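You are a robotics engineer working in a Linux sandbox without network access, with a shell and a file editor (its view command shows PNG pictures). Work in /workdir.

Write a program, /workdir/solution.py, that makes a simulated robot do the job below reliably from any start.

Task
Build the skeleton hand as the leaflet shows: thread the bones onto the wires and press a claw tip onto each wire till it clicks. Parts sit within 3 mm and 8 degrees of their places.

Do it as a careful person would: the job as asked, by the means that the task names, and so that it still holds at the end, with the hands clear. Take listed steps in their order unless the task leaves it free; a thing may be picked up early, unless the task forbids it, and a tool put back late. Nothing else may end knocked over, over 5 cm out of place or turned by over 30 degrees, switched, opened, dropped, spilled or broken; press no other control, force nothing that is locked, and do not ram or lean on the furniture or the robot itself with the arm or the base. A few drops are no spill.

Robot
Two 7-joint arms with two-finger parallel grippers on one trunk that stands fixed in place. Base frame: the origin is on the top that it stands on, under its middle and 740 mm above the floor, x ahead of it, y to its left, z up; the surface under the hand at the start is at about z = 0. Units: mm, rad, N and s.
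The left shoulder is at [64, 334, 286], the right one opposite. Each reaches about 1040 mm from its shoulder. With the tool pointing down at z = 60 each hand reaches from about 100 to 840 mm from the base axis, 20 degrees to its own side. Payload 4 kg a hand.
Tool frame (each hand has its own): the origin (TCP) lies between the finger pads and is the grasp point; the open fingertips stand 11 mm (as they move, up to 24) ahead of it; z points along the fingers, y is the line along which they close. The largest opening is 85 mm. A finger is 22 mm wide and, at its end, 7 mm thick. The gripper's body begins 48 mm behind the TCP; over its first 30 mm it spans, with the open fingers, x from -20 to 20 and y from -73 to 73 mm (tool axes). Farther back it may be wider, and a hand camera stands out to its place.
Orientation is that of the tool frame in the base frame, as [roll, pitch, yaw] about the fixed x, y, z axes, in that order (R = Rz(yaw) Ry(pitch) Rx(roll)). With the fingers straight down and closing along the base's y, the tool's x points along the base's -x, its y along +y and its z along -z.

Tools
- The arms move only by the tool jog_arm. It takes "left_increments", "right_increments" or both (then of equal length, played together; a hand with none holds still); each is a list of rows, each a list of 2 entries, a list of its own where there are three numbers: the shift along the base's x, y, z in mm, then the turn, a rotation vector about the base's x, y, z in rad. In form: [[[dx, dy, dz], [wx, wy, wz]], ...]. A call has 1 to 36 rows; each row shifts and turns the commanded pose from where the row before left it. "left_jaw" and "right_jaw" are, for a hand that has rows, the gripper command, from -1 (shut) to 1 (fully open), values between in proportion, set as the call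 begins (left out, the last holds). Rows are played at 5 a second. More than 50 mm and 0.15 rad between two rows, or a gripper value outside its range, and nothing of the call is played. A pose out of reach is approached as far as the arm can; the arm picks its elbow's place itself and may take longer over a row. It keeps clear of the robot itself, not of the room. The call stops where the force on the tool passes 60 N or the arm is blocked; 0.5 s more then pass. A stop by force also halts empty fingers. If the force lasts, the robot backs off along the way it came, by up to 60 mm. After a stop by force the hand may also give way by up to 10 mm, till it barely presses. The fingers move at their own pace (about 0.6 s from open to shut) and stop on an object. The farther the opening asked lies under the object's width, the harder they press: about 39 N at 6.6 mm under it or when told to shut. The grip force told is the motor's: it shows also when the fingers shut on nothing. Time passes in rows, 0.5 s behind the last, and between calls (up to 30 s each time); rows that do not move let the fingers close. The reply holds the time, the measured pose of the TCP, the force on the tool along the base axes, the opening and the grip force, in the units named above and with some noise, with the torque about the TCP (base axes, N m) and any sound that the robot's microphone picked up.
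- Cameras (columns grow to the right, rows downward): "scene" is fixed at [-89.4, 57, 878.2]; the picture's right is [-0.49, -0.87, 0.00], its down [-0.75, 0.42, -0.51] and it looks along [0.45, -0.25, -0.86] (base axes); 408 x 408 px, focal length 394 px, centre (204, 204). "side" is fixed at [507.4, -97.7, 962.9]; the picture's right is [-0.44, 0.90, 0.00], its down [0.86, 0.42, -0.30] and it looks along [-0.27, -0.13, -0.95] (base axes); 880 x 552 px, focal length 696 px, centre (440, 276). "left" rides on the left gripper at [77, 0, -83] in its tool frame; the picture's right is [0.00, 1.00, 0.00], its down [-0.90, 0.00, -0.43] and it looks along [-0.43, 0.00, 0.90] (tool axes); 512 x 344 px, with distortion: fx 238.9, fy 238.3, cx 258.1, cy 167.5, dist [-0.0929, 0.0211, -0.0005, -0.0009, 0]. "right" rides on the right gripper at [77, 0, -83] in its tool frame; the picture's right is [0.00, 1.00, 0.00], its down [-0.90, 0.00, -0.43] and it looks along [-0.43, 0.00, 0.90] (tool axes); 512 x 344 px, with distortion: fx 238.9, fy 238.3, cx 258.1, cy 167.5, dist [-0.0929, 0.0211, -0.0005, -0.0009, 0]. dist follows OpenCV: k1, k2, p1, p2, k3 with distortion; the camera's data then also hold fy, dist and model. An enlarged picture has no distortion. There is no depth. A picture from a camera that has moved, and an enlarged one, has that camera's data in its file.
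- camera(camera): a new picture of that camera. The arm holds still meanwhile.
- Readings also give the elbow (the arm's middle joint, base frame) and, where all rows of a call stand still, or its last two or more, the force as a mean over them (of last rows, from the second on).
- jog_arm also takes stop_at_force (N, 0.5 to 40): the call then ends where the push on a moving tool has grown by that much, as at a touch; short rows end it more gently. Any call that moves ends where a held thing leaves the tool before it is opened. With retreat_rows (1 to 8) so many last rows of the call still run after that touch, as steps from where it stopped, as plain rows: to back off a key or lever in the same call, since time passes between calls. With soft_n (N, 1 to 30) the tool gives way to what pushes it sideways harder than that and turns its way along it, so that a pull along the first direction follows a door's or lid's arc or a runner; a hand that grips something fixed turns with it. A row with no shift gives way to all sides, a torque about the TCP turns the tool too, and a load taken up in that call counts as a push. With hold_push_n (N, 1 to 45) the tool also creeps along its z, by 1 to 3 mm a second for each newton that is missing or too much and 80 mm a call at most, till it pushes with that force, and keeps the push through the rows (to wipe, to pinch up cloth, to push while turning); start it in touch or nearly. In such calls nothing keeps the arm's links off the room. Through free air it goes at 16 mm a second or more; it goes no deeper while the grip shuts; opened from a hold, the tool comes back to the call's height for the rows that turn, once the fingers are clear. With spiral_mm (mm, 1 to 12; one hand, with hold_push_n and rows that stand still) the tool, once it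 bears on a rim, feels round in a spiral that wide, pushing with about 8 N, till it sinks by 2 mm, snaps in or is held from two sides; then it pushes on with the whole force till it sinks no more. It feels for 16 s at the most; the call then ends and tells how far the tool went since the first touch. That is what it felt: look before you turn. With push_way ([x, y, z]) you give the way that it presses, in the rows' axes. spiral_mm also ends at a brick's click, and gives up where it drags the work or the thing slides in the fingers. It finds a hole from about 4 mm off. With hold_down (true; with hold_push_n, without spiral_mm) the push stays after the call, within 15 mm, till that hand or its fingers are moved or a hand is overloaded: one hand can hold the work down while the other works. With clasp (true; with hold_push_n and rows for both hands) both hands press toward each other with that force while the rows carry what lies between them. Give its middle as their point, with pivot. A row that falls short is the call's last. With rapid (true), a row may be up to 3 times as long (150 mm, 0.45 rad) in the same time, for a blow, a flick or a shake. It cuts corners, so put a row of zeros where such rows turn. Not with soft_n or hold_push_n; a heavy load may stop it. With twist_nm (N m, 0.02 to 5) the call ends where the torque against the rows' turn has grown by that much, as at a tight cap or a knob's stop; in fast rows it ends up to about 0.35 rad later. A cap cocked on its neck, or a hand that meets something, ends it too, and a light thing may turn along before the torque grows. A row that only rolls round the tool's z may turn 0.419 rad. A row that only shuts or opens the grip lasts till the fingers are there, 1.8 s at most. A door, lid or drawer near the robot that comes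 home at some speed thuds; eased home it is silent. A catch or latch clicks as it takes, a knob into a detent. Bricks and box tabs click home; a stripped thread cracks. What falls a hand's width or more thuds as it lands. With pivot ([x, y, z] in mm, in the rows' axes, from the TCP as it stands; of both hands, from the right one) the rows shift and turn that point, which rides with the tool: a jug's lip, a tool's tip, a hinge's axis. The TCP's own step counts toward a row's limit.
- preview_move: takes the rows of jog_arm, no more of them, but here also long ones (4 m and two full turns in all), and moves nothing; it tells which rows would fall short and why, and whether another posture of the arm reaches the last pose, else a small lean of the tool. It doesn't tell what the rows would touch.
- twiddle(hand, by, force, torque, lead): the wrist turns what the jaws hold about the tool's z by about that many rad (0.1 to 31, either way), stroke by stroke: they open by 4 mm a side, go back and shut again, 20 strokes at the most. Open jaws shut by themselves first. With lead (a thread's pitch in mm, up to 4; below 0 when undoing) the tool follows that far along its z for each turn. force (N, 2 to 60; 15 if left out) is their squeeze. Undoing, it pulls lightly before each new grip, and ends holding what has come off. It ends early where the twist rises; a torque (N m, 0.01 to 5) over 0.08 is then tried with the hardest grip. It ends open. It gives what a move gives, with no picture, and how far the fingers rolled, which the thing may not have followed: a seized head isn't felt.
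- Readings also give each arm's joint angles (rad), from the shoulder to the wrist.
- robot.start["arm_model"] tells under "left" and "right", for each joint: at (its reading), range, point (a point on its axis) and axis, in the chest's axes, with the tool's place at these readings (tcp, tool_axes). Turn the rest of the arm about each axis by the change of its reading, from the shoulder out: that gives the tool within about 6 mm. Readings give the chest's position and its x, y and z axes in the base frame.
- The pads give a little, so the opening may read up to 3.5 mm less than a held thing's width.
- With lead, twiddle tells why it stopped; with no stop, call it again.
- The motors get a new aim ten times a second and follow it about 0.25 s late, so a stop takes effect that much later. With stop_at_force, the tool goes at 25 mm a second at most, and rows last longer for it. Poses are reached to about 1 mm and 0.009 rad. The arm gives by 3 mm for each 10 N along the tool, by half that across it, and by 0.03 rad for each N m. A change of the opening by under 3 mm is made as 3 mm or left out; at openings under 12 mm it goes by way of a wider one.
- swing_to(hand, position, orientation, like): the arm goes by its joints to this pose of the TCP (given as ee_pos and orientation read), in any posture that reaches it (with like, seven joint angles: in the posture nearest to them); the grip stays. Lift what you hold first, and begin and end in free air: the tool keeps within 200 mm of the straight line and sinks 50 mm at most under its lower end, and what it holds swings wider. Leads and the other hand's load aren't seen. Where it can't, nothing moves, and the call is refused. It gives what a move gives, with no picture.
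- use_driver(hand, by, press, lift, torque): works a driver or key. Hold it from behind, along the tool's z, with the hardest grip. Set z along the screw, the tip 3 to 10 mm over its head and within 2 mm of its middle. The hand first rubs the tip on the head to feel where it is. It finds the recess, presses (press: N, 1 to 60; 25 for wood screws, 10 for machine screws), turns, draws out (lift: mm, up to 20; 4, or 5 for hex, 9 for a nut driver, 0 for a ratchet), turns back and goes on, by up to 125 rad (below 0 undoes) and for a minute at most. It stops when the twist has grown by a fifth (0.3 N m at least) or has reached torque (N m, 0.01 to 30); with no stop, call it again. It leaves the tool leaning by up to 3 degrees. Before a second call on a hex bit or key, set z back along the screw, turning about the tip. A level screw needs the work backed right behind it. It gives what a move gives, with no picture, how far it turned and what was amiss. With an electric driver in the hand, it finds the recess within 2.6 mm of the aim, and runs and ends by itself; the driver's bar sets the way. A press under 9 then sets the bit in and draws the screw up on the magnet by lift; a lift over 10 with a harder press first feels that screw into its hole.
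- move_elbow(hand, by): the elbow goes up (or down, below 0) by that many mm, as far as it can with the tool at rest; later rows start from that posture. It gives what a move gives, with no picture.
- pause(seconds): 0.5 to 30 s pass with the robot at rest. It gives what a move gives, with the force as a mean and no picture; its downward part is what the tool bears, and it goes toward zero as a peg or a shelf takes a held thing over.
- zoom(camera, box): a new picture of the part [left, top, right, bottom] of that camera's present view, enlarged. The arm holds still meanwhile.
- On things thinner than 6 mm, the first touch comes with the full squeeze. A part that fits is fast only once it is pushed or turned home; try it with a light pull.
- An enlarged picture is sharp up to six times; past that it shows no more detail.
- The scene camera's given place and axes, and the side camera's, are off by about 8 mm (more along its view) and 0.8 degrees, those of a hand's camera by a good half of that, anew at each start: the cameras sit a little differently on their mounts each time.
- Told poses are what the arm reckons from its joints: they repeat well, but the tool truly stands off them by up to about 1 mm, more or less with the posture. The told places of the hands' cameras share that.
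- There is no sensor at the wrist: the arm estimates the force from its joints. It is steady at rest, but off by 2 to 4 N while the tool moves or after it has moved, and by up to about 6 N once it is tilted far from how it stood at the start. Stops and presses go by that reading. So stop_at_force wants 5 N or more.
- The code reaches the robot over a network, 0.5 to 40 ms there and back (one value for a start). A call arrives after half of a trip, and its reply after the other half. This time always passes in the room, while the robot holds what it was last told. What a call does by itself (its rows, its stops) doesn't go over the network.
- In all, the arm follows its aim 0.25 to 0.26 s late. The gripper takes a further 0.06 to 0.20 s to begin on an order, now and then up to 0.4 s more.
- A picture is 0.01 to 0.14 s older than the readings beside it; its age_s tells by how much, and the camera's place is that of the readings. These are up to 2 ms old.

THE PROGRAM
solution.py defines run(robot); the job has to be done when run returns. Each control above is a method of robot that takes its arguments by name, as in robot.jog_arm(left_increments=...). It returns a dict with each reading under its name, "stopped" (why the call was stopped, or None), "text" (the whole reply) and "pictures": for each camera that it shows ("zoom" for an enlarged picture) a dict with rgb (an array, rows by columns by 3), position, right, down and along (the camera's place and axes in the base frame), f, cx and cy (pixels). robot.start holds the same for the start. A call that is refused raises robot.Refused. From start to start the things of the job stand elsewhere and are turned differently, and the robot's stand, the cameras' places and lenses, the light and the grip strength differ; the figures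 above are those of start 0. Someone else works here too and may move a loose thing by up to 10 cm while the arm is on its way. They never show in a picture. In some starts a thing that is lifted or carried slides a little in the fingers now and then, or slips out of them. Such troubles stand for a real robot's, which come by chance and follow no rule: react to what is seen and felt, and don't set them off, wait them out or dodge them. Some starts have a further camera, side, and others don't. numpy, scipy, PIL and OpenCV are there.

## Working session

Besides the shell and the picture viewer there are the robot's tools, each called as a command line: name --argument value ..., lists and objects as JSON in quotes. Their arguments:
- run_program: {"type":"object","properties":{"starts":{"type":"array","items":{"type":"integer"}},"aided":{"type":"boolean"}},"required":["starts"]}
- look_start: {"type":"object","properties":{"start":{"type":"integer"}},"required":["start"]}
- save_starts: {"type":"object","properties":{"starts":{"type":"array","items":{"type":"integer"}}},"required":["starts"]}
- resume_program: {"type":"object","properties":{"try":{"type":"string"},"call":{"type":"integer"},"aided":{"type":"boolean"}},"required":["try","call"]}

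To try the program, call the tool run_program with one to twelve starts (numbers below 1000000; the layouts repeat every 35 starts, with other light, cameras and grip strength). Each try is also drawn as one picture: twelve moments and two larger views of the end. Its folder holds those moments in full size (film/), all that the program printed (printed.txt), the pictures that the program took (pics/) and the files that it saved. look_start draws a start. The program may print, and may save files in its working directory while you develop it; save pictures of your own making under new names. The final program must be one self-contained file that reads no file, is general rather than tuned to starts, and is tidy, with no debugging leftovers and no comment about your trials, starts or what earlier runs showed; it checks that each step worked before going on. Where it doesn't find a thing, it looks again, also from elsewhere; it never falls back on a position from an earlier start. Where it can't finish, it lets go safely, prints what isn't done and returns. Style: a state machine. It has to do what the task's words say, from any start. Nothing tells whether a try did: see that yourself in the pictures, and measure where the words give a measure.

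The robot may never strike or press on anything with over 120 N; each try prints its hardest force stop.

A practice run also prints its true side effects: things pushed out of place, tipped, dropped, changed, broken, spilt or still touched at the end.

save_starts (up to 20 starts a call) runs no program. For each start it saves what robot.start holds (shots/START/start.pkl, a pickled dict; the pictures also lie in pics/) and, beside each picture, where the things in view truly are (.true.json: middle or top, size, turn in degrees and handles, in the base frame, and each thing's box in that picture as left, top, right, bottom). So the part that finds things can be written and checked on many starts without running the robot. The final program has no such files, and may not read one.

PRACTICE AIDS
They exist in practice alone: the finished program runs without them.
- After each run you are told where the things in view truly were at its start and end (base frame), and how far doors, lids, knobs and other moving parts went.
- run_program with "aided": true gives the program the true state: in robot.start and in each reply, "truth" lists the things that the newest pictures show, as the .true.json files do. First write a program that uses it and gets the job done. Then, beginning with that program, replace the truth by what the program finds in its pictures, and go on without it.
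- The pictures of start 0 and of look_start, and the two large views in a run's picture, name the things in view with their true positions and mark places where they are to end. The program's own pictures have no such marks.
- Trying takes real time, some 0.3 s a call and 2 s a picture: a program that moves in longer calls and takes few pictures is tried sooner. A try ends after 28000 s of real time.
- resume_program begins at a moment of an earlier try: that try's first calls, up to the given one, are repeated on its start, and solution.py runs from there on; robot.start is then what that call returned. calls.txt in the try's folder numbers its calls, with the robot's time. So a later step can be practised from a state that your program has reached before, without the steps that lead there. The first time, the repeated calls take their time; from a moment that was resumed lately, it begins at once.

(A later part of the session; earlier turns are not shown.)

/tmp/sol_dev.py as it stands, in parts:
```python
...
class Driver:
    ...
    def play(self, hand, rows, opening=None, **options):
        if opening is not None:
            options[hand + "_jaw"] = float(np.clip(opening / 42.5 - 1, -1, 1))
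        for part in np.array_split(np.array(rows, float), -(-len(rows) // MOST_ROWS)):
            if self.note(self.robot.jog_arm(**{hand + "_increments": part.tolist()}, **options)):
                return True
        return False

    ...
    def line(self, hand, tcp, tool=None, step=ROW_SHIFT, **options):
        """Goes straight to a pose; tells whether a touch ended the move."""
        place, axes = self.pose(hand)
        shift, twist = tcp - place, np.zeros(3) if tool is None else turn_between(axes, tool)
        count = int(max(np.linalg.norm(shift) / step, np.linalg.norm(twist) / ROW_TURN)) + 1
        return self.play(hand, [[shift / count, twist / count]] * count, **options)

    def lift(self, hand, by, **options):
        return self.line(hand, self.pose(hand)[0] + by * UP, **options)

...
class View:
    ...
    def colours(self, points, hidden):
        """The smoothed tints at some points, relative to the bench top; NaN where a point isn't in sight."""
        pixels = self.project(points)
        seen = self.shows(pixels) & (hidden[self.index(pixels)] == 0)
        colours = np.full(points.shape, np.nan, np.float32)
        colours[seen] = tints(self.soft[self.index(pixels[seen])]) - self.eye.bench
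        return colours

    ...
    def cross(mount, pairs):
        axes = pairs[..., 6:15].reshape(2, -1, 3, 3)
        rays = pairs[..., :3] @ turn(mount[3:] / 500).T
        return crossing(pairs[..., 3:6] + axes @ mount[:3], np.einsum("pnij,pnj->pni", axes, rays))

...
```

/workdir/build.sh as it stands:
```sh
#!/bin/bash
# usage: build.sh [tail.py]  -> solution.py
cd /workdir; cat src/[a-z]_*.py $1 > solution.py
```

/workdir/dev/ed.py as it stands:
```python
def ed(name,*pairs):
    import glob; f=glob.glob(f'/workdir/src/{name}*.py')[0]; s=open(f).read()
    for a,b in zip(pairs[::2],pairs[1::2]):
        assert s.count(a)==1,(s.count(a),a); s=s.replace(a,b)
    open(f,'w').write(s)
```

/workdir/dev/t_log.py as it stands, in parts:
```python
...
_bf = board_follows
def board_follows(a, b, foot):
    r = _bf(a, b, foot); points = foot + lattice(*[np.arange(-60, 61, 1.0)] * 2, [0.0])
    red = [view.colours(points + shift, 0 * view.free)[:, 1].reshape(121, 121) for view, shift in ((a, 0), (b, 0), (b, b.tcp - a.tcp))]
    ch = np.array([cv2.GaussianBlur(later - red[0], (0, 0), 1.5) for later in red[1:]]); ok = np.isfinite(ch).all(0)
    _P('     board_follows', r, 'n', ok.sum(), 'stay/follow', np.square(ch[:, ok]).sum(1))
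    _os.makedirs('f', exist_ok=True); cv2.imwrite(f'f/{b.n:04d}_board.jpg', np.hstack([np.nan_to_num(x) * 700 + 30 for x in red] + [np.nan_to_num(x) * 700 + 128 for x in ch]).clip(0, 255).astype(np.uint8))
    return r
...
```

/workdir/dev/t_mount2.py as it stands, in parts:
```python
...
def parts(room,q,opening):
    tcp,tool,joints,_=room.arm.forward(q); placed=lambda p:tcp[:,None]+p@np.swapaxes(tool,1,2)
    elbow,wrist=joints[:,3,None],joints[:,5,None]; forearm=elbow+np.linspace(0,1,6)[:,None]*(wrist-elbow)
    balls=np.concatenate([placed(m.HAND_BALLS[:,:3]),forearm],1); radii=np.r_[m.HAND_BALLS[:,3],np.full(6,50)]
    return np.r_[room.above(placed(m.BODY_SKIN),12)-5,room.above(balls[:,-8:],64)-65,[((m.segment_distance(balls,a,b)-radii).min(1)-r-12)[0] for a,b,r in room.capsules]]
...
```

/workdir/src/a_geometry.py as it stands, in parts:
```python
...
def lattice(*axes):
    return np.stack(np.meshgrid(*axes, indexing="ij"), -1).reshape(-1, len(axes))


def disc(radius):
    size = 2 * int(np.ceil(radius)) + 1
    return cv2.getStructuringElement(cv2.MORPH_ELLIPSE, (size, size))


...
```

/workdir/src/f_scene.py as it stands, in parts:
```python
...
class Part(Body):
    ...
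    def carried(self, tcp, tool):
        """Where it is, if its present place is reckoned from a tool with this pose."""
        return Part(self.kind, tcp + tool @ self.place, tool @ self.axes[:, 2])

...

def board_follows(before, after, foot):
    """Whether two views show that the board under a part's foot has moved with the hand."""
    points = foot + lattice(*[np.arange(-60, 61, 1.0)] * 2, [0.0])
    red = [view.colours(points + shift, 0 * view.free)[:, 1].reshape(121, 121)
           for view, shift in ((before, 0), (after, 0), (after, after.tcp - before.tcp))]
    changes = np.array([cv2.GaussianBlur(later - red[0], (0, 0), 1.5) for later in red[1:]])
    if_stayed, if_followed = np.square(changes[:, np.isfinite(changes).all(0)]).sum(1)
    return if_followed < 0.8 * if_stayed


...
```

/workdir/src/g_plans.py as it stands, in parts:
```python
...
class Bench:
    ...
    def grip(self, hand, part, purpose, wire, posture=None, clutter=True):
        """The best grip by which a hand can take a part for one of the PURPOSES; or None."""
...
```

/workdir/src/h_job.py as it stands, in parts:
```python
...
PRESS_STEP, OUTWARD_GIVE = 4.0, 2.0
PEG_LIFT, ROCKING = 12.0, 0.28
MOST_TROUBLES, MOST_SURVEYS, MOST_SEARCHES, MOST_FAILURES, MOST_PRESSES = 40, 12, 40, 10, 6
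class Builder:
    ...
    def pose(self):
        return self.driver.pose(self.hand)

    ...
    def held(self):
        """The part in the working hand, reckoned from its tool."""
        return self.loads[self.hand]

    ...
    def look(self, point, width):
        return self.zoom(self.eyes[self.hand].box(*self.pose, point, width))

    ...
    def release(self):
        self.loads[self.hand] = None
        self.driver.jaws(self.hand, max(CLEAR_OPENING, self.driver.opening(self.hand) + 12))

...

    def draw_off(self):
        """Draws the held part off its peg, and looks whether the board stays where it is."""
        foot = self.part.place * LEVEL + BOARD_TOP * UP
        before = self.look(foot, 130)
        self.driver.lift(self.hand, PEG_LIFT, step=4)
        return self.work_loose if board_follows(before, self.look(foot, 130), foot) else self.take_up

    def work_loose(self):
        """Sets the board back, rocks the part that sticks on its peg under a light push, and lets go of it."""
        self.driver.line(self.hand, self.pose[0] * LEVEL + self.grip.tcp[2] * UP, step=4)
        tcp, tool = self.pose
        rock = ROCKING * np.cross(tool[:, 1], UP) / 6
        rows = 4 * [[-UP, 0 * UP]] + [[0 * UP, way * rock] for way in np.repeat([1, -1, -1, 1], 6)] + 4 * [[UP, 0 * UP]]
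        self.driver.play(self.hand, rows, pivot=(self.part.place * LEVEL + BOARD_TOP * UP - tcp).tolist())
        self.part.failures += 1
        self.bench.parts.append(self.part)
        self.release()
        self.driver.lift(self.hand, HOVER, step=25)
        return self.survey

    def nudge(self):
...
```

```bash
cd /workdir && cat src/c_driver.py src/d_pictures.py
```

```text
# ------------------------------------------------------------------ moving the arms

ROW_SHIFT, ROW_TURN, MOST_ROWS = 47.0, 0.142, 36
BERTHS = (24, 10, 2)
WAYPOINTS = np.array([(swivel, shoulder, 0, elbow, 0, wrist)
                      for shoulder, elbow, wrist in ((0.05, 1.65, 1.4), (-0.25, 1.55, 1.75), (-0.1, 0.7, 0.9))
                      for swivel in (0.4, -0.4, 0.9, -0.9, 0.0, -1.3, 1.3)])
STILL = [[0.0, 0.0, 0.0], [0.0, 0.0, 0.0]]


class Trouble(Exception):
    """A step went otherwise than planned."""


class Slip(Trouble):
    """The held part has left the fingers."""


class Driver:
    """Moves the arms and keeps their latest readings."""

    def __init__(self, robot):
        self.robot, self.state = robot, robot.start
        self.arms = {hand: Arm(hand, robot.start) for hand in HANDS}
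        self.heard = ""

    def pose(self, hand):
        return (np.array(self.state[hand + "_ee_pos"], float),
                Rotation.from_euler("xyz", self.state[hand + "_orientation"]).as_matrix())

    def joints(self, hand):
        return np.array(self.state[hand + "_joint angles"], float)

    def opening(self, hand):
        return float(self.state[hand + "_gripper_width"])

    def push(self, hand):
        return float(self.state[hand + "_wrist_force"][2])

    def is_at(self, hand, tcp, tool, within=6.0):
        place, axes = self.pose(hand)
        return np.linalg.norm(place - tcp) < within and np.linalg.norm(turn_between(axes, tool)) < within / 120

    def has_heard_click(self):
        return "snap" in self.heard or "click" in self.heard

    def note(self, reply):
        """Takes over the readings of a move; tells whether it ended at a touch that was asked for."""
        self.state = reply
        self.heard += " ".join(line for line in reply["text"].splitlines() if line.startswith("heard"))
        stop = reply["stopped"]
        if stop and "as was asked" not in stop:
            raise Slip(stop) if "left the tool" in stop else Trouble(stop)
        return bool(stop)

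    def play(self, hand, rows, opening=None, **options):
        if opening is not None:
            options[hand + "_jaw"] = float(np.clip(opening / 42.5 - 1, -1, 1))
        for part in np.array_split(np.array(rows, float), -(-len(rows) // MOST_ROWS)):
            if self.note(self.robot.jog_arm(**{hand + "_increments": part.tolist()}, **options)):
                return True
        return False

    def jaws(self, hand, opening):
        self.play(hand, [STILL], opening)
        return self.opening(hand)

    def line(self, hand, tcp, tool=None, step=ROW_SHIFT, **options):
        """Goes straight to a pose; tells whether a touch ended the move."""
        place, axes = self.pose(hand)
        shift, twist = tcp - place, np.zeros(3) if tool is None else turn_between(axes, tool)
        count = int(max(np.linalg.norm(shift) / step, np.linalg.norm(twist) / ROW_TURN)) + 1
        return self.play(hand, [[shift / count, twist / count]] * count, **options)

    def lift(self, hand, by, **options):
        return self.line(hand, self.pose(hand)[0] + by * UP, **options)

    def settle(self, hand, tcp, tool):
        """Trims the pose until its reading agrees closely."""
        for _ in range(3):
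            if self.is_at(hand, tcp, tool, 0.6):
                break
            self.line(hand, tcp, tool)

    def swing(self, hand, q):
        tcp, tool = (x[0] for x in self.arms[hand].forward(q)[:2])
        try:
            self.note(self.robot.swing_to(hand=hand, position=tcp.tolist(), like=q.tolist(),
                                          orientation=Rotation.from_matrix(tool).as_euler("xyz").tolist()))
        except self.robot.Refused:
            pass

    @staticmethod
    def climb(arm, q, height, level):
        """Postures that lead from q straight up to a height, with the tool set upright on the way if `level`."""
        tcp, tool = (x[0] for x in arm.forward(q)[:2])
        rise = max(0.0, height - tcp[2])
        twist = turn_between(tool, tool_axes(np.arctan2(-tool[0, 1], tool[1, 1]))) * level
        postures = [q]
        for share in np.linspace(0, 1, 2 + int(rise / 60 + np.linalg.norm(twist) / 0.3))[1:]:
            postures.append(arm.follow(postures[-1], tcp + share * rise * UP, turn(share * twist) @ tool))
            if postures[-1] is None:
                return None
        return postures

    @staticmethod
    def dense(postures):
        steps = [np.linspace(a, b, 2 + int(abs(b - a).max() / 0.025))[1:] for a, b in zip(postures, postures[1:])]
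        return np.vstack([postures[:1]] + steps)

    def route(self, room, goal, opening, load, berth):
        """The legs up, over and down to a posture that give the room a berth, or None."""
        arm, start = room.arm, self.joints(room.arm.name)

        def is_clear(leg, spare):
            hand, others = room.gaps(leg, opening, spare, load)
            return hand.min() >= (0.6 * spare if spare else min(hand[0] - 1, 0)) and (others >= least).all()

        def way_up(q, height):
            for level in (0, 1):
                postures = self.climb(arm, q, height, level)
                if postures and is_clear(self.dense(postures), 0) and is_clear(postures[-1], berth):
                    return self.dense(postures)
            return None

        least = room.gaps(np.array([start, goal]), opening)[1].min(0, initial=0) - 8
        ends = []
        for height in (0, 115, 170, 230, 280, 340, 400):
            up, down = way_up(start, height), way_up(goal, height)
            if up is not None and down is not None:
                ends.append((up, down))
                over = self.dense([up[-1], down[-1]])
                if is_clear(over, berth):
                    return up, over, down[::-1]
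        for up, down in ends:
            for waypoint in WAYPOINTS * arm.signs[:6]:
                over = self.dense([up[-1], np.r_[waypoint, up[-1, 6]], np.r_[waypoint, down[-1, 6]], down[-1]])
                if is_clear(over, berth):
                    return up, over, down[::-1]
        return None

    def leg_rows(self, hand, leg):
        tcp, tool = self.arms[hand].forward(leg)[:2]
        effort = np.maximum(np.linalg.norm(np.diff(tcp, axis=0), axis=1) / ROW_SHIFT,
                            np.linalg.norm(turn_between(tool[:-1], tool[1:]), axis=1) / ROW_TURN)
        spent = np.r_[0, np.cumsum(effort)]
        if spent[-1] < 0.02:
            return []
        marks = np.linspace(0, spent[-1], 2 + int(spent[-1]))
        tcp, tool = self.arms[hand].forward(np.array([np.interp(marks, spent, joint) for joint in leg.T]).T)[:2]
        return list(np.stack([np.diff(tcp, axis=0), turn_between(tool[:-1], tool[1:])], 1)) + [STILL]

    def go(self, room, goal, opening=None, load=None):
        """Brings the arm to a posture by a clear route."""
        hand = room.arm.name
        tcp, tool, joints, _ = (x[0] for x in room.arm.forward(goal))
        for attempt in range(3):
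            widest = max(opening or 0, self.opening(hand))
            legs = next(filter(None, (self.route(room, goal, widest, load, berth) for berth in BERTHS)), None)
            if legs is None:
                raise Trouble("there is no clear way for the arm")
            up, over, down = (self.leg_rows(hand, leg) for leg in legs)
            if attempt == 0:
                self.play(hand, (up + over + down)[:-1] or [STILL], opening)
            else:
                self.play(hand, up or [STILL])
                self.swing(hand, legs[1][-1])
                if self.is_at(hand, *(x[0] for x in room.arm.forward(legs[1][-1])[:2]), 12):
                    self.play(hand, down or [STILL])
            elbow = room.arm.forward(self.joints(hand))[2][0, 3]
            if self.is_at(hand, tcp, tool, 10) and (attempt or np.linalg.norm(elbow - joints[3]) < 130):
                return
        raise Trouble("the arm does not get there")

    def travel(self, room, tcp, tool, opening=None, load=None):
        """Brings the tool to a pose; where that fails, the posture is shunned from then on."""
        goal = room.arm.posture(tcp, tool)
        try:
            self.go(room, goal, opening, load)
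        except Trouble as trouble:
            if not isinstance(trouble, Slip):
                room.shunned.append(goal)
            raise


# ------------------------------------------------------------------ pictures

CAMERA_AXES = unit(np.array([[0, 1, 0], [-0.903, 0, -0.43], [-0.43, 0, 0.903]])).T
CORNERS = lattice([0, 1], [0, 1], [0, 1])


def tints(rgb):
    """Brightness, redness and yellowness of pixels, all as logarithms."""
    red, green, blue = np.log(np.moveaxis(rgb, -1, 0) + np.float32(2))
    return np.stack([(red + 2 * green + blue) / 4, red - green, green - blue], -1)


def ramp(value, zero, one):
    return np.clip((value - zero) / (one - zero), 0, 1)


def ivory(tint):
    light, red, yellow = np.moveaxis(tint, -1, 0)
    return ramp(yellow - red, 0.03, 0.07) * ramp(red, 0.2, 0.14) * ramp(yellow, 0.38, 0.3) * ramp(light, -1.9, -1.4)


def paint(image, pixels, value):
    """Fills the convex hull of some pixel places."""
    hull = cv2.convexHull(np.clip(pixels.reshape(-1, 2) * 8, -1e6, 1e6).round().astype(np.int32))
    cv2.fillConvexPoly(image, hull, value, shift=3)


class Eye:
    """A hand's camera: how it truly sits on its mount, and the tint that it gives to the bench top."""

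    def __init__(self, picture):
        self.size = np.array(picture["rgb"].shape[1::-1])
        self.focal, self.centre = picture["f"], np.array([picture["cx"], picture["cy"]])
        self.distortion = picture["dist"][:2]
        self.mount, self.bench = np.zeros(6), np.zeros(3, np.float32)

    def box(self, tcp, tool, point, width):
        """The part of the picture to enlarge so that it shows `width` round a point."""
        local = (point - tcp - tool @ CAMERA_PLACE) @ tool @ CAMERA_AXES
        slope = local[:2] / local[2]
        stretch = 1 + self.distortion @ (slope @ slope) ** np.array([1, 2])
        half = self.size / 2 * np.clip(width / local[2] * self.focal / self.size[1], 1 / 6, 0.7)
        middle = np.clip(self.centre + self.focal * stretch * slope, half, self.size - half)
        return np.r_[middle - half, middle + half].round().tolist()


class View:
    """An enlarged picture, with the pose of the hand that took it."""

    def __init__(self, eye, picture, tcp, tool, opening):
        self.eye, self.tcp, self.tool, self.opening = eye, tcp, tool, opening
        self.rgb = np.ascontiguousarray(picture["rgb"])
        self.soft = cv2.GaussianBlur(self.rgb, (0, 0), 0.9)
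        self.size = np.array(self.rgb.shape[1::-1])
        self.focal, self.centre = float(picture["f"]), np.array([picture["cx"], picture["cy"]]) - 0.5
        self.told_origin = np.array(picture["position"], float)
        self.told_axes = Rotation.from_matrix(np.array([picture[k] for k in ("right", "down", "along")]).T).as_matrix()
        self.align()

    def align(self):
        self.origin = self.told_origin + self.told_axes @ self.eye.mount[:3]
        self.axes = self.told_axes @ turn(self.eye.mount[3:] / 500)
        self.free = np.ones(self.size[::-1], np.uint8)
        boxes = np.vstack([finger_boxes(self.opening), BODY_BOXES[:1]])[:, CORNERS, [0, 1, 2]]
        links = [np.vstack([boxes[6 + i], boxes[8][boxes[8][:, 1] * side > 0]]) for i, side in enumerate((1, -1))]
        for corners in list(boxes) + links:
            paint(self.free, self.project(self.tcp + corners @ self.tool.T), 0)

    def project(self, points):
        origin, axes, centre = (x.astype(points.dtype) for x in (self.origin, self.axes, self.centre))
        local = (points - origin) @ axes
        return centre + local[..., :2] * (self.focal / np.maximum(local[..., 2:], 5))

    def scale(self, point):
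        """Pixels to the mm at a point."""
        return self.focal / max((point - self.origin) @ self.axes[:, 2], 5)

    def index(self, pixels):
        column, row = np.moveaxis(np.clip(pixels + 0.5, 0, self.size - 1).astype(int), -1, 0)
        return row, column

    def shows(self, pixels):
        return ((pixels > 1) & (pixels < self.size - 2)).all(-1) & (self.free[self.index(pixels)] > 0)

    def hidden(self, body, others):
        """A mask of what the bodies other than this one take up."""
        mask = np.zeros(self.size[::-1], np.uint8)
        for other in others:
            if other is not body:
                other.paint(self, mask, (IVORY, DARK) if isinstance(other, Part) else (IVORY,))
        return mask

    def colours(self, points, hidden):
        """The smoothed tints at some points, relative to the bench top; NaN where a point isn't in sight."""
        pixels = self.project(points)
        seen = self.shows(pixels) & (hidden[self.index(pixels)] == 0)
        colours = np.full(points.shape, np.nan, np.float32)
        colours[seen] = tints(self.soft[self.index(pixels[seen])]) - self.eye.bench
        return colours

    def tints(self, pixels):
        """The tints, relative to the bench top, on a two-dimensional array of pixel places."""
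        rgb = cv2.remap(self.rgb, pixels.astype(np.float32), None, cv2.INTER_LINEAR, borderMode=cv2.BORDER_REPLICATE)
        return tints(rgb) - self.eye.bench


def crossing(origins, rays):
    """For pairs of rays: by how many mrad they miss each other, where they pass, and how far out that is."""
    normal = np.cross(rays[0], rays[1])
    sine = np.maximum(np.linalg.norm(normal, axis=-1), 1e-6)
    base = origins[1] - origins[0]
    reach = np.array([dot(np.cross(base, ray), normal) for ray in rays[::-1]]) / sine ** 2
    miss = 2000 * dot(base, normal) / sine / np.maximum(abs(reach).sum(0), 1)
    return miss, origins[0] + rays[0] * reach[0, :, None], np.where(sine > 0.08, reach.min(0), 0)


def finger_offsets(view, reach):
    """How the borders of the fingers' grey plates lie off their places in a view, as `Body.edge_offsets` tells it."""
    tip, rows = fingertip(view.opening), []
    for side in (-1, 1):
        inner = side * (view.opening / 2 + 1.65)
        rows += [(inner, tip - back, 0, 0, 1, side, 0, DARK) for back in np.linspace(5, 33, 15)]
        for back, look in ((38.1, DARK), (2.9, STEEL)):
            rows += [(inner + side * out, tip - back, 0, 1, 0, 0, 1, look) for out in np.linspace(1, 4, 8)]
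    edges = np.array([(PAD_HALF_WIDTH, *row[:5], 1, 0, 0, -1, row[5] / 100, row[6] / 100, row[7]) for row in rows])
    view.align()
    view.free[:] = 1
    plates = Body(Shape(edges).shifted((view.tcp - view.origin) @ view.tool), view.origin, view.tool)
    offsets = plates.edge_offsets(view, 0 * view.free, reach)
    return np.c_[offsets[:, :3] @ view.told_axes, offsets[:, 3:6] @ view.told_axes / 500, offsets[:, 6:]]


def calibrate(eye, groups, closeups):
    """Finds a camera's mount and tint from groups of views, one group to a pose, and from close views of the fingers.

    Gives the points that the groups share.
    """
    views = [view for group in groups for view in group]
    colours = np.vstack([tints(view.rgb[::6, ::6][view.free[::6, ::6] > 0]) for view in views])
    bench = np.median(colours, axis=0)
    for _ in range(5):
        bench = np.median(colours[(abs(colours - bench) < (0.7, 0.05, 0.05)).all(1)], axis=0)
    eye.bench = bench.astype(np.float32)

    sift, marks = cv2.SIFT_create(contrastThreshold=0.02), []
    for group in groups:
        found = []
        for view in group:
            grey = cv2.cvtColor(view.rgb, cv2.COLOR_RGB2GRAY)
            spots, looks = sift.detectAndCompute(cv2.convertScaleAbs(grey, alpha=120 / np.exp(bench[0])), view.free)
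            if spots:
                slopes = (np.array([spot.pt for spot in spots]) - 0.25 - view.centre) / view.focal
                found.append(np.c_[unit(np.c_[slopes, np.ones(len(spots))]),
                                   np.tile(np.r_[view.told_origin, view.told_axes.ravel()], (len(spots), 1)), looks])
        marks += [np.vstack(found)] if found else []

    def cross(mount, pairs):
        axes = pairs[..., 6:15].reshape(2, -1, 3, 3)
        rays = pairs[..., :3] @ turn(mount[3:] / 500).T
        return crossing(pairs[..., 3:6] + axes @ mount[:3], np.einsum("pnij,pnj->pni", axes, rays))

    pairs, weights = [], []
    for first, second in itertools.combinations(marks, 2):
        matches = cv2.BFMatcher().knnMatch(first[:, 15:].astype(np.float32), second[:, 15:].astype(np.float32), k=2)
        both = np.array([(m[0].queryIdx, m[0].trainIdx) for m in matches
                         if len(m) == 2 and m[0].distance < 0.75 * m[1].distance], int).reshape(-1, 2)
        pair = np.array([first[both[:, 0], :15], second[both[:, 1], :15]])
        miss, points, reach = cross(np.zeros(6), pair)
        good = (abs(miss) < 35) & (reach > 80) & (reach < 900) & (points[:, 2] > -25) & (points[:, 2] < 280)
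        pairs.append(pair[:, good])
        weights += [min(1, 40 / max(good.sum(), 1)) ** 0.5] * good.sum()
    pairs, borders = np.concatenate(pairs, 1), np.zeros((0, 8))
    for tolerance, reach in zip(np.repeat([10, 3.3, 1.6, 1.6], [3, 3, 2, 5]), [0] * 8 + [4, 3, 2, 1.2, 0.8]):
        if reach:
            borders = np.vstack([finger_offsets(view, reach) for view in closeups])
        trust = 0.3 * np.array(weights) / np.hypot(1, cross(eye.mount, pairs)[0] / tolerance)
        sure = np.sqrt(borders[:, 7]) / np.hypot(1, 2 * borders[:, 6] / max(reach, 0.1))

        def misfit(mount):
            off_border = borders[:, 6] + borders[:, :6] @ (mount - eye.mount)
            return np.r_[trust * cross(mount, pairs)[0], mount / 4, sure * off_border]

        eye.mount = least_squares(misfit, eye.mount).x
    for view in views:
        view.align()
    miss, points, _ = cross(eye.mount, pairs)
    return points[abs(miss) < 3.3]
```

```bash
cd /workdir && cat > /tmp/e.py <<'EOF'
from dev.ed import ed
ed('f', '''def board_follows(before, after, foot):
    """Whether two views show that the board under a part's foot has moved with the hand."""
    points = foot + lattice(*[np.arange(-60, 61, 1.0)] * 2, [0.0])
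    red = [view.colours(points + shift, 0 * view.free)[:, 1].reshape(121, 121)
           for view, shift in ((before, 0), (after, 0), (after, after.tcp - before.tcp))]
    changes''', '''def board_follows(before, after, foot, held):
    """Whether two views show that the board under a held part's foot has moved with the hand."""
    points, red = foot + lattice(*[np.arange(-60, 61, 1.0)] * 2, [0.0]), []
    for view, shift in ((before, 0), (after, 0), (after, after.tcp - before.tcp)):
        hidden = cv2.dilate(view.hidden(None, [held.carried(view.tcp, view.tool)]), disc(8))
        red.append(view.colours(points + shift, hidden)[:, 1].reshape(121, 121))
    changes''')
ed('h', '''    def draw_off(self):
        """Draws the held part off its peg, and looks whether the board stays where it is."""
        foot = self.part.place * LEVEL + BOARD_TOP * UP
        before = self.look(foot, 130)
        self.driver.lift(self.hand, PEG_LIFT, step=4)
        return self.work_loose if board_follows(before, self.look(foot, 130), foot) else self.take_up

    def work_loose(self):
        """Sets the board back, rocks the part that sticks on its peg under a light push, and lets go of it."""
        self.driver.line(self.hand, self.pose[0] * LEVEL + self.grip.tcp[2] * UP, step=4)
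        tcp, tool = self.pose
        rock = ROCKING * np.cross(tool[:, 1], UP) / 6
        rows = 4 * [[-UP, 0 * UP]] + [[0 * UP, way * rock] for way in np.repeat([1, -1, -1, 1], 6)] + 4 * [[UP, 0 * UP]]
        self.driver.play(self.hand, rows, pivot=(self.part.place * LEVEL + BOARD_TOP * UP - tcp).tolist())
        self.part.failures += 1
        self.bench.parts.append(self.part)
        self.release()
        self.driver.lift(self.hand, HOVER, step=25)
        return self.survey
''', '''    def comes_off_peg(self):
        """Draws the held part up from its peg; where the board comes along, sets both back."""
        foot = self.part.place * LEVEL + BOARD_TOP * UP
        before = self.look(foot, 130)
        self.driver.lift(self.hand, PEG_LIFT, step=4)
        if not board_follows(before, self.look(foot, 130), foot, self.held):
            return True
        self.driver.line(self.hand, before.tcp, step=4)
        return False

    def draw_off(self):
        return self.take_up if self.comes_off_peg() else self.work_loose

    def work_loose(self):
        """Rocks a part that sticks on its peg, under a light push; leaves it for later if it still sticks."""
        tcp, tool = self.pose
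        push, rock = np.array([-ROCKING_PUSH / 4 * UP, 0 * UP]), np.array([0 * UP, ROCKING / 6 * np.cross(tool[:, 1], UP)])
        rows = 4 * [push] + [way * rock for way in np.repeat([1, -1, -1, 1], 6)] + 4 * [-push]
        self.driver.play(self.hand, rows, pivot=(self.part.place * LEVEL + BOARD_TOP * UP - tcp).tolist())
        if not self.comes_off_peg():
            self.part.failures += 1
            self.bench.parts.append(self.part)
            self.release()
        self.driver.lift(self.hand, HOVER, step=25)
        return self.survey
''', 'PEG_LIFT, ROCKING = 12.0, 0.28', 'PEG_LIFT, ROCKING, ROCKING_PUSH = 12.0, 0.28, 7.0')
ed('h', '''        push, rock = np.array([-ROCKING_PUSH / 4 * UP, 0 * UP]), np.array([0 * UP, ROCKING / 6 * np.cross(tool[:, 1], UP)])
''', '''        push, rock = np.array([[-ROCKING_PUSH / 4 * UP, 0 * UP], [0 * UP, ROCKING / 6 * np.cross(tool[:, 1], UP)]])
''')
s = open('dev/t_log.py').read()
s = s.replace("def board_follows(a, b, foot):\n    r = _bf(a, b, foot);", "def board_follows(a, b, foot, held):\n    r = _bf(a, b, foot, held);")
s = s.replace("view.colours(points + shift, 0 * view.free)", "view.colours(points + shift, cv2.dilate(view.hidden(None, [held.carried(view.tcp, view.tool)]), disc(8)))")
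open('dev/t_log.py', 'w').write(s)
EOF
./py /tmp/e.py && echo '{}' > dev/opt.json && ./build.sh dev/t_log.py && ./py -c "import ast;ast.parse(open('solution.py').read())" ; cat dev/exp_peg.py | head -60; cat dev/ed.py; cat lv
```

```text
import numpy as np, cv2, json
from scipy.spatial.transform import Rotation
Z=[[0,0,0],[0,0,0]]; UP=np.array([0,0,1.]); O=0*UP
def show(robot, tag):
    T = robot.camera(camera="side").get("truth", []) + robot.camera(camera="right").get("truth", [])
    seen={}
    for t in T:
        m = t.get("centre")
        if ("board" in t["name"] and m[1] < -200) or "bone" in t["name"] and abs(m[0]-466) < 18 and abs(m[1]+320) < 18: seen[t["name"][:3]]=t
    print("   ", tag, [(k,t["centre"], t["yaw"], t["tilt"]) for k,t in seen.items()])
    return seen
def jog(robot, rows, **k):
    r = robot.jog_arm(right_increments=[[list(map(float,a)), list(map(float,b))] for a,b in rows], **k)
    print(r["right_ee_pos"], r["right_wrist_force"], r["right_gripper_width"], (r["stopped"] or "")[:50])
    return r
def test(robot):
    jog(robot, [[4*UP,O]]*3+[Z]); s=show(robot,"lifted")
    if "dry" in s and s["dry"]["centre"][2] < 11.5: print("FREE"); return True
    jog(robot, [[-4*UP,O]]*3+[Z]); return False
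def run(robot):
    o = json.load(open('/workdir/dev/opt.json'))
    R = Rotation.from_euler("xyz", robot.start["right_orientation"]).as_matrix()
    show(robot, "0")
    exec(o['code'], dict(globals(), robot=robot, R=R))
def ed(name,*pairs):
    import glob; f=glob.glob(f'/workdir/src/{name}*.py')[0]; s=open(f).read()
    for a,b in zip(pairs[::2],pairs[1::2]):
        assert s.count(a)==1,(s.count(a),a); s=s.replace(a,b)
    open(f,'w').write(s)
#!/bin/bash
# lv run from to : compact log between call numbers
awk -v a=$2 -v b=$3 '/^\[/{n=substr($1,2)+0} n>=a&&n<=b' runs/$1/log.txt | grep -v "fills\|^END" | sed 's/stopped in row/row/; s/(\(right\|left\) hand): the force on the tool changed[^[]*/T /; s/; the comma[^[]*//; s/ cpu .*//; s/  */ /g; s/\[ /[/g' | cut -c1-${W:-170}
```

run_program --starts '[33,68,16,51]'

```text
start 33: the program ran to its end; ended at 1180 s after 982 calls; force stops 0; side effects: none; picture: runs/044_start33/film.png
truly, at the start (base frame, mm): bony palm middle [401.0, -103.0, 87.0], turned -19.0 degrees; long finger bone middle [264.0, -182.0, 21.0], turned 151.0 degrees; long finger bone middle [466.0, -320.0, 34.0], turned 115.0 degrees; long finger bone middle [492.0, 7.0, 33.0], turned 66.0 degrees; long finger bone middle [349.0, -431.0, 21.0], turned 151.0 degrees; long finger bone middle [298.0, -409.0, 21.0], turned -54.0 degrees; short finger bone middle [232.0, -59.0, 14.0], turned -31.0 degrees; short finger bone middle [318.0, -228.0, 14.0], turned 132.0 degrees; short finger bone middle [382.0, 202.0, 10.0], turned -75.0 degrees; short finger bone middle [233.0, -289.0, 14.0], turned -114.0 degrees; claw tip middle [272.0, 20.0, 7.0], turned 16.0 degrees; claw tip middle [457.0, -284.0, 7.0], turned -81.0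 degrees; claw tip middle [464.0, -235.0, 7.0], turned -13.0 degrees; claw tip middle [409.0, -386.0, 19.0], turned 61.0 degrees; claw tip middle [360.0, -283.0, 7.0], turned -69.0 degrees; drying board middle [397.0, -345.0, 10.0], turned -90.0 degrees
truly, at the end (base frame, mm): bony palm middle [401.0, -103.0, 87.0], turned -19.0 degrees; long finger bone middle [466.0, -126.0, 98.0], turned -175.0 degrees; long finger bone middle [371.0, -92.0, 109.0], turned -178.0 degrees; long finger bone middle [335.0, -79.0, 79.0], turned 93.0 degrees; long finger bone middle [434.0, -115.0, 110.0], turned -131.0 degrees; long finger bone middle [402.0, -103.0, 115.0], turned 93.0 degrees; short finger bone middle [371.0, -92.0, 144.0], turned -42.0 degrees; short finger bone middle [466.0, -125.0, 133.0], turned 156.0 degrees; short finger bone middle [403.0, -103.0, 150.0], turned 26.0 degrees; short finger bone middle [434.0, -114.0, 145.0], turned -101.0 degrees; claw tip middle [465.0, -125.0, 164.0], turned -127.0 degrees; claw tip middle [402.0, -103.0, 181.0], turned -133.0 degrees; claw tip middle [434.0, -114.0, 176.0], turned -120.0 degrees; claw tip middle [370.0, -92.0, 175.0], turned -102.0 degrees; claw tip middle [334.0, -79.0, 118.0], turned 119.0 degrees
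The hand is built.

start 68: the program ran to its end; ended at 1894 s after 1701 calls; force stops 0; side effects: none; picture: runs/044_start68/film.png
truly, at the start (base frame, mm): bony palm middle [401.0, -103.0, 87.0], turned -19.0 degrees; long finger bone middle [264.0, -182.0, 21.0], turned 151.0 degrees; long finger bone middle [466.0, -320.0, 34.0], turned 115.0 degrees; long finger bone middle [492.0, 7.0, 33.0], turned 66.0 degrees; long finger bone middle [349.0, -431.0, 21.0], turned 151.0 degrees; long finger bone middle [298.0, -409.0, 21.0], turned -54.0 degrees; short finger bone middle [232.0, -59.0, 14.0], turned -31.0 degrees; short finger bone middle [318.0, -228.0, 14.0], turned 132.0 degrees; short finger bone middle [382.0, 202.0, 10.0], turned -75.0 degrees; short finger bone middle [233.0, -289.0, 14.0], turned -114.0 degrees; claw tip middle [272.0, 20.0, 7.0], turned 16.0 degrees; claw tip middle [457.0, -284.0, 7.0], turned -81.0 degrees; claw tip middle [464.0, -235.0, 7.0], turned -13.0 degrees; claw tip middle [409.0, -386.0, 19.0], turned 61.0 degrees; claw tip middle [360.0, -283.0, 7.0], turned -69.0 degrees; drying board middle [397.0, -345.0, 10.0], turned -90.0 degrees
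truly, at the end (base frame, mm): bony palm middle [401.0, -103.0, 87.0], turned -19.0 degrees; long finger bone middle [465.0, -125.0, 98.0], turned -177.0 degrees; long finger bone middle [402.0, -103.0, 115.0], turned 94.0 degrees; long finger bone middle [334.0, -79.0, 79.0], turned 95.0 degrees; long finger bone middle [370.0, -91.0, 109.0], turned -154.0 degrees; long finger bone middle [434.0, -114.0, 110.0], turned 168.0 degrees; short finger bone middle [434.0, -114.0, 145.0], turned -2.0 degrees; short finger bone middle [465.0, -125.0, 133.0], turned 127.0 degrees; short finger bone middle [402.0, -103.0, 150.0], turned -42.0 degrees; short finger bone middle [370.0, -92.0, 144.0], turned -101.0 degrees; claw tip middle [370.0, -92.0, 175.0], turned 145.0 degrees; claw tip middle [465.0, -125.0, 164.0], turned 144.0 degrees; claw tip middle [434.0, -114.0, 176.0], turned 137.0 degrees; claw tip middle [498.0, -70.0, 7.0], turned 61.0 degrees; claw tip middle [334.0, -79.0, 118.0], turned 107.0 degrees
Not done: the claw tip of the middle finger.

start 16: the program ran to its end; ended at 1209 s after 902 calls; force stops 0; side effects: none; picture: runs/044_start16/film.png
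truly, at the start (base frame, mm): bony palm middle [304.0, -190.0, 87.0], turned -93.0 degrees; long finger bone middle [240.0, 48.0, 21.0], turned 120.0 degrees; long finger bone middle [424.0, -478.0, 21.0], turned 178.0 degrees; long finger bone middle [206.0, -98.0, 21.0], turned 54.0 degrees; long finger bone middle [248.0, -450.0, 21.0], turned 148.0 degrees; long finger bone middle [324.0, -518.0, 21.0], turned -174.0 degrees; short finger bone middle [189.0, 53.0, 14.0], turned 172.0 degrees; short finger bone middle [184.0, -163.0, 14.0], turned -43.0 degrees; short finger bone middle [186.0, -274.0, 14.0], turned -22.0 degrees; short finger bone middle [421.0, -263.0, 14.0], turned -152.0 degrees; claw tip middle [358.0, -56.0, 7.0], turned -23.0 degrees; claw tip middle [199.0, -415.0, 7.0], turned -65.0 degrees; claw tip middle [231.0, -232.0, 7.0], turned -31.0 degrees; claw tip middle [303.0, -378.0, 19.0], turned -132.0 degrees; claw tip middle [464.0, -481.0, 7.0], turned 99.0 degrees; leaflet middle [563.0, -197.0, 133.0], turned -90.0 degrees
truly, at the end (base frame, mm): bony palm middle [304.0, -190.0, 87.0], turned -93.0 degrees; long finger bone middle [300.0, -258.0, 98.0], turned 42.0 degrees; long finger bone middle [306.0, -158.0, 109.0], turned -142.0 degrees; long finger bone middle [307.0, -120.0, 79.0], turned 56.0 degrees; long finger bone middle [304.0, -191.0, 115.0], turned -125.0 degrees; long finger bone middle [302.0, -225.0, 110.0], turned -114.0 degrees; short finger bone middle [304.0, -191.0, 150.0], turned 109.0 degrees; short finger bone middle [300.0, -257.0, 133.0], turned -13.0 degrees; short finger bone middle [302.0, -225.0, 145.0], turned -98.0 degrees; short finger bone middle [306.0, -158.0, 144.0], turned -161.0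 degrees; claw tip middle [303.0, -191.0, 181.0], turned 118.0 degrees; claw tip middle [302.0, -225.0, 176.0], turned -161.0 degrees; claw tip middle [307.0, -119.0, 119.0], turned 96.0 degrees; claw tip middle [300.0, -258.0, 164.0], turned 137.0 degrees; claw tip middle [305.0, -157.0, 175.0], turned 141.0 degrees
set_down: stopped (right hand): the held thing left the tool; the commanded pose is now the measured one
set_down: stopped in row 1 (left hand): the held thing left the tool; the commanded pose is now the measured one
The hand is built.

start 51: the program ran to its end; ended at 1091 s after 797 calls; force stops 1, the hardest at 60 N; side effects: none; picture: runs/044_start51/film.png
truly, at the start (base frame, mm): bony palm middle [304.0, -190.0, 87.0], turned -93.0 degrees; long finger bone middle [240.0, 48.0, 21.0], turned 120.0 degrees; long finger bone middle [424.0, -478.0, 21.0], turned 178.0 degrees; long finger bone middle [206.0, -98.0, 21.0], turned 54.0 degrees; long finger bone middle [248.0, -450.0, 21.0], turned 148.0 degrees; long finger bone middle [324.0, -518.0, 21.0], turned -174.0 degrees; short finger bone middle [189.0, 53.0, 14.0], turned 172.0 degrees; short finger bone middle [184.0, -163.0, 14.0], turned -43.0 degrees; short finger bone middle [186.0, -274.0, 14.0], turned -22.0 degrees; short finger bone middle [421.0, -263.0, 14.0], turned -152.0 degrees; claw tip middle [358.0, -56.0, 7.0], turned -23.0 degrees; claw tip middle [199.0, -415.0, 7.0], turned -65.0 degrees; claw tip middle [231.0, -232.0, 7.0], turned -31.0 degrees; claw tip middle [303.0, -378.0, 19.0], turned -132.0 degrees; claw tip middle [464.0, -481.0, 7.0], turned 99.0 degrees; drying board middle [354.0, -394.0, 10.0], turned -89.0 degrees
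truly, at the end (base frame, mm): bony palm middle [303.0, -190.0, 87.0], turned -93.0 degrees; long finger bone middle [299.0, -257.0, 98.0], turned 43.0 degrees; long finger bone middle [305.0, -157.0, 109.0], turned -139.0 degrees; long finger bone middle [307.0, -119.0, 79.0], turned 55.0 degrees; long finger bone middle [303.0, -191.0, 115.0], turned -122.0 degrees; long finger bone middle [301.0, -224.0, 110.0], turned -83.0 degrees; short finger bone middle [303.0, -191.0, 150.0], turned 110.0 degrees; short finger bone middle [299.0, -257.0, 133.0], turned -27.0 degrees; short finger bone middle [301.0, -225.0, 145.0], turned -101.0 degrees; short finger bone middle [305.0, -157.0, 144.0], turned -121.0 degrees; claw tip middle [303.0, -190.0, 181.0], turned 114.0 degrees; claw tip middle [308.0, -119.0, 118.0], turned 141.0 degrees; claw tip middle [299.0, -257.0, 164.0], turned 123.0 degrees; claw tip middle [305.0, -157.0, 175.0], turned 64.0 degrees; claw tip middle [301.0, -225.0, 176.0], turned 156.0 degrees
press: stopped in row 2 (left hand): the force on the tool passed its limit at 60 N (the readings are from after the stop); the commanded pose is now the measured one
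The hand is built.
```

```bash
cd /workdir && grep -H "board_follows\|WORK_LOOSE" runs/044_start*/log.txt | cut -c1-140; grep -n "^\[\|grip\|TROUBLE\|palm" runs/044_start68/log.txt | awk -F: '{ $1=""; print }' | tail -150 | sed 's/  */ /g; s/\[ /[/g' | cut -c1-170 | head -90
```

```text
runs/044_start33/log.txt:     board_follows False n 5716 stay/follow [0.5  2.55]
runs/044_start33/log.txt:     board_follows True n 6405 stay/follow [14.55  2.2 ]
runs/044_start33/log.txt:[179] t=190 WORK_LOOSE right ('long bone', 1)
runs/044_start33/log.txt:     board_follows False n 6535 stay/follow [ 9.93 32.67]
runs/044_start68/log.txt:     board_follows False n 5967 stay/follow [0.14 1.62]
runs/044_start68/log.txt:     board_follows True n 5793 stay/follow [12.47  2.91]
runs/044_start68/log.txt:[174] t=187 WORK_LOOSE right ('long bone', 1)
runs/044_start68/log.txt:     board_follows True n 5822 stay/follow [16.91  1.36]
runs/044_start68/log.txt:     board_follows True n 6090 stay/follow [2.59 1.51]
runs/044_start68/log.txt:[309] t=324 WORK_LOOSE right ('long bone', 3)
runs/044_start68/log.txt:     board_follows True n 6138 stay/follow [3.42 1.56]
runs/044_start68/log.txt:     board_follows True n 5778 stay/follow [1.71 1.19]
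runs/044_start68/log.txt:[568] t=575 WORK_LOOSE right ('long bone', 2)
runs/044_start68/log.txt:     board_follows True n 5728 stay/follow [2.16 1.26]
runs/044_start68/log.txt:     board_follows True n 5822 stay/follow [3.98 0.8 ]
runs/044_start68/log.txt:[672] t=678 WORK_LOOSE right ('long bone', 2)
runs/044_start68/log.txt:     board_follows False n 5853 stay/follow [15.41 15.02]
 grip right stand part [351.94 -223.42 9.12] [0.27 -0.92 -0.28] tcp [355.88 -236.66 25.57] tilt -45 y [-0.96 -0.28] 34.0 None fail 0.0 cpu 0.8
 [1035] t=1064 INSPECT right ('claw tip', 0)
 grip right stand part [352.29 -223.54 9.12] [0.27 -0.92 -0.28] tcp [356.14 -236.8 25.57] tilt -45 y [-0.96 -0.28] 34.0 None fail 0.0 cpu 0.7
 [1039] t=1071 PICK right ('claw tip', 0)
 [1048] t=1082 TAKE_UP right ('claw tip', 0)
 [1049] t=1082 CARRY right ('claw tip', 0)
 [1049] t=1082 SET_DOWN right ('claw tip', 0)
 [1060] t=1101 CHOOSE right ('claw tip', 0)
 grip right mount part [437.42 -318.29 10.2 ] [0. 0. 1.] tcp [437.42 -318.29 28.32] tilt 0 y [1. -0.] 34.0 None fail 0.3 cpu 0.1
 [1060] t=1101 INSPECT right ('claw tip', 0)
 grip right mount part [438.39 -319.81 10.2 ] [0. -0. 1.] tcp [438.39 -319.81 28.32] tilt 0 y [1. -0.] 34.0 None fail 0.3 cpu 0.6
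 [1064] t=1105 PICK right ('claw tip', 0)
 [1073] t=1114 TAKE_UP right ('claw tip', 0)
 [1074] t=1116 CARRY right ('claw tip', 0)
 [1074] t=1116 AIM right ('claw tip', 0)
 fit refit_palm [1076, 1078] d [-0.38 0.64 1.16] r [-0.11 0.05 0.17] like [0.89, 0.88]
 fit palm_stays [1081] d [0.18 0.77 -0. ] r [-0. 0. 0.59] like [0.96]
 [1084] t=1127 PUSH_ON right ('claw tip', 0)
 [1088] t=1134 CHECK right ('claw tip', 0)
 fit refit_palm [1090, 1092] d [0.1 0.08 0.11] r [-0.03 -0.03 0.19] like [0.91, 0.91]
 [1092] t=1140 PRESS right ('claw tip', 0)
 [1101] t=1152 CHECK right ('claw tip', 0)
 fit refit_palm [1103, 1105] d [0.03 -0.02 0.25] r [-0.03 -0.03 0.09] like [0.9, 0.9]
 [1105] t=1158 CHOOSE right ('claw tip', 4)
 grip left lay part [474.06 -237.36 9.13] [-0.96 0.04 -0.28] tcp [476.21 -237.45 26.3 ] tilt 40 y [-0.04 -1. ] 34.0 None fail 0.0 cpu 1.5
 [1106] t=1165 INSPECT left ('claw tip', 4)
 grip left lay part [474.59 -237.8 9.13] [-0.96 0.03 -0.28] tcp [476.74 -237.87 26.3 ] tilt 40 y [-0.03 -1. ] 34.0 None fail 0.0 cpu 0.8
 [1111] t=1176 PICK left ('claw tip', 4)
 [1120] t=1188 TAKE_UP left ('claw tip', 4)
 [1121] t=1188 CARRY left ('claw tip', 4)
 [1121] t=1188 SET_DOWN left ('claw tip', 4)
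 [1129] t=1198 CHOOSE left ('claw tip', 4)
 grip left stand part [416.16 -273.43 9.12] [-0.89 0.36 -0.28] tcp [404.55 -268.7 23.56] tilt 55 y [-0.38 -0.93] 34.0 None fail 0.3 cpu 0.3
 [1129] t=1198 INSPECT left ('claw tip', 4)
 grip left stand part [416.76 -273.5 9.11] [-0.9 0.34 -0.28] tcp [405.01 -269.13 23.56] tilt 55 y [-0.35 -0.94] 34.0 None fail 0.3 cpu 0.8
 [1133] t=1202 PICK left ('claw tip', 4)
 [1142] t=1214 TAKE_UP left ('claw tip', 4)
 [1143] t=1215 CARRY left ('claw tip', 4)
 [1143] t=1215 SET_DOWN left ('claw tip', 4)
 [1151] t=1227 CHOOSE left ('claw tip', 4)
 grip left mount part [372.08 -251.99 10.2 ] [0. 0. 1.] tcp [372.08 -251.99 28.32] tilt 0 y [-0.5 -0.87] 34.0 None fail 0.6 cpu 0.1
 [1151] t=1227 INSPECT left ('claw tip', 4)
 [1155] t=1236 SEARCH left ('claw tip', 4)
 palm [401.73 -102.67 1.36] -0.331 [745. -730.] c(505 -73 9|-0.28) c(677 -707 20|-0.28) c(268 14 9|-0.28) c(458 -205 9|-0.28) c(355 -227 9|-0.28) cpu 3.1
 [1163] t=1246 CHOOSE left ('claw tip', 4)
 grip right stand part [354.74 -226.98 9.13] [-0.54 0.79 -0.28] tcp [348.73 -218.23 25.57] tilt -45 y [0.82 0.57] 34.0 None fail 1.1 cpu 0.9
 [1164] t=1257 INSPECT right ('claw tip', 4)
 grip right stand part [355.12 -226.55 9.13] [-0.55 0.79 -0.28] tcp [349.07 -217.82 25.57] tilt -45 y [0.82 0.57] 34.0 None fail 1.1 cpu 0.7
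 [1168] t=1265 PICK right ('claw tip', 4)
 [1177] t=1277 TAKE_UP right ('claw tip', 4)
 [1178] t=1278 CARRY right ('claw tip', 4)
 [1178] t=1278 SET_DOWN right ('claw tip', 4)
 [1190] t=1298 CHOOSE right ('claw tip', 4)
 grip right mount part [438.85 -297.27 10.2 ] [0. 0. 1.] tcp [438.85 -297.27 28.32] tilt 0 y [0.5 0.87] 34.0 None fail 1.4 cpu 0.1
 [1190] t=1298 INSPECT right ('claw tip', 4)
 grip right mount part [436.13 -295.57 10.2 ] [-0. -0. 1.] tcp [436.13 -295.57 28.32] tilt 0 y [0.5 0.87] 34.0 None fail 1.4 cpu 0.6
 [1194] t=1303 PICK right ('claw tip', 4)
 [1203] t=1312 TAKE_UP right ('claw tip', 4)
 [1204] t=1313 CARRY right ('claw tip', 4)
 [1204] t=1313 AIM right ('claw tip', 4)
 fit refit_palm [1206, 1208] d [-0.27 0.31 -0.49] r [0.03 0.02 -0.26] like [0.91, 0.92]
 fit palm_stays [1211] d [-0.34 0.29 0. ] r [-0. 0. -0.23] like [0.94]
 [1212] t=1319 PUSH_ON right ('claw tip', 4)
 [1216] t=1326 CHECK right ('claw tip', 4)
 fit refit_palm [1218, 1220] d [0.03 -0.43 0.38] r [0.01 0.01 -0.21] like [0.91, 0.9]
 [1220] t=1330 CHOOSE right ('claw tip', 1)
 grip right lay part [267.5 13.54 9.13] [0.49 0.83 -0.28] tcp [264.16 7.88 27.14] tilt 0 y [0.86 -0.51] 34.0 None fail 0.0 cpu 1.2
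 [1220] t=1330 INSPECT right ('claw tip', 1)
 grip right lay part [267.89 13.55 9.13] [0.48 0.83 -0.28] tcp [264.57 7.86 27.14] tilt 0 y [0.86 -0.5 ] 34.0 None fail 0.0 cpu 0.8
 [1224] t=1338 PICK right ('claw tip', 1)
 [1233] t=1347 TAKE_UP right ('claw tip', 1)
 [1234] t=1349 CARRY right ('claw tip', 1)
 [1234] t=1349 SET_DOWN right ('claw tip', 1)
 [1241] t=1359 CHOOSE right ('claw tip', 1)
 grip right stand part [240.65 11.8 9.12] [-0.68 0.68 -0.28] tcp [230.89 21.58 25.57] tilt -45 y [0.71 0.71] 34.0 None fail 0.3 cpu 0.3
 [1241] t=1359 INSPECT right ('claw tip', 1)
 grip right stand part [240.71 11.84 9.12] [-0.68 0.68 -0.28] tcp [230.98 21.64 25.57] tilt -45 y [0.71 0.7 ] 34.0 None fail 0.3 cpu 0.7
 [1245] t=1363 PICK right ('claw tip', 1)
 [1252] t=1372 TAKE_UP right ('claw tip', 1)
 [1253] t=1373 CARRY right ('claw tip', 1)
 [1253] t=1373 SET_DOWN right ('claw tip', 1)
 [1262] t=1387 CHOOSE right ('claw tip', 1)
 grip right mount part [240.03 12.22 10.2 ] [0. 0. 1.] tcp [240.03 12.22 28.32] tilt 0 y [0.26 0.97] 34.0 None fail 0.6 cpu 0.1
 [1262] t=1387 INSPECT right ('claw tip', 1)
 grip right mount part [239.48 13.44 10.2 ] [0. -0. 1.] tcp [239.48 13.44 28.32] tilt 0 y [0.26 0.97] 34.0 None fail 0.6 cpu 0.6
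 [1269] t=1400 PICK right ('claw tip', 1)
 [1275] t=1406 TAKE_UP right ('claw tip', 1)
 [1276] t=1407 CARRY right ('claw tip', 1)
 [1276] t=1407 AIM right ('claw tip', 1)
 fit refit_palm [1278, 1280] d [-0.12 -0.02 -0.42] r [-0.13 0.04 -0.17] like [0.93, 0.91]
```

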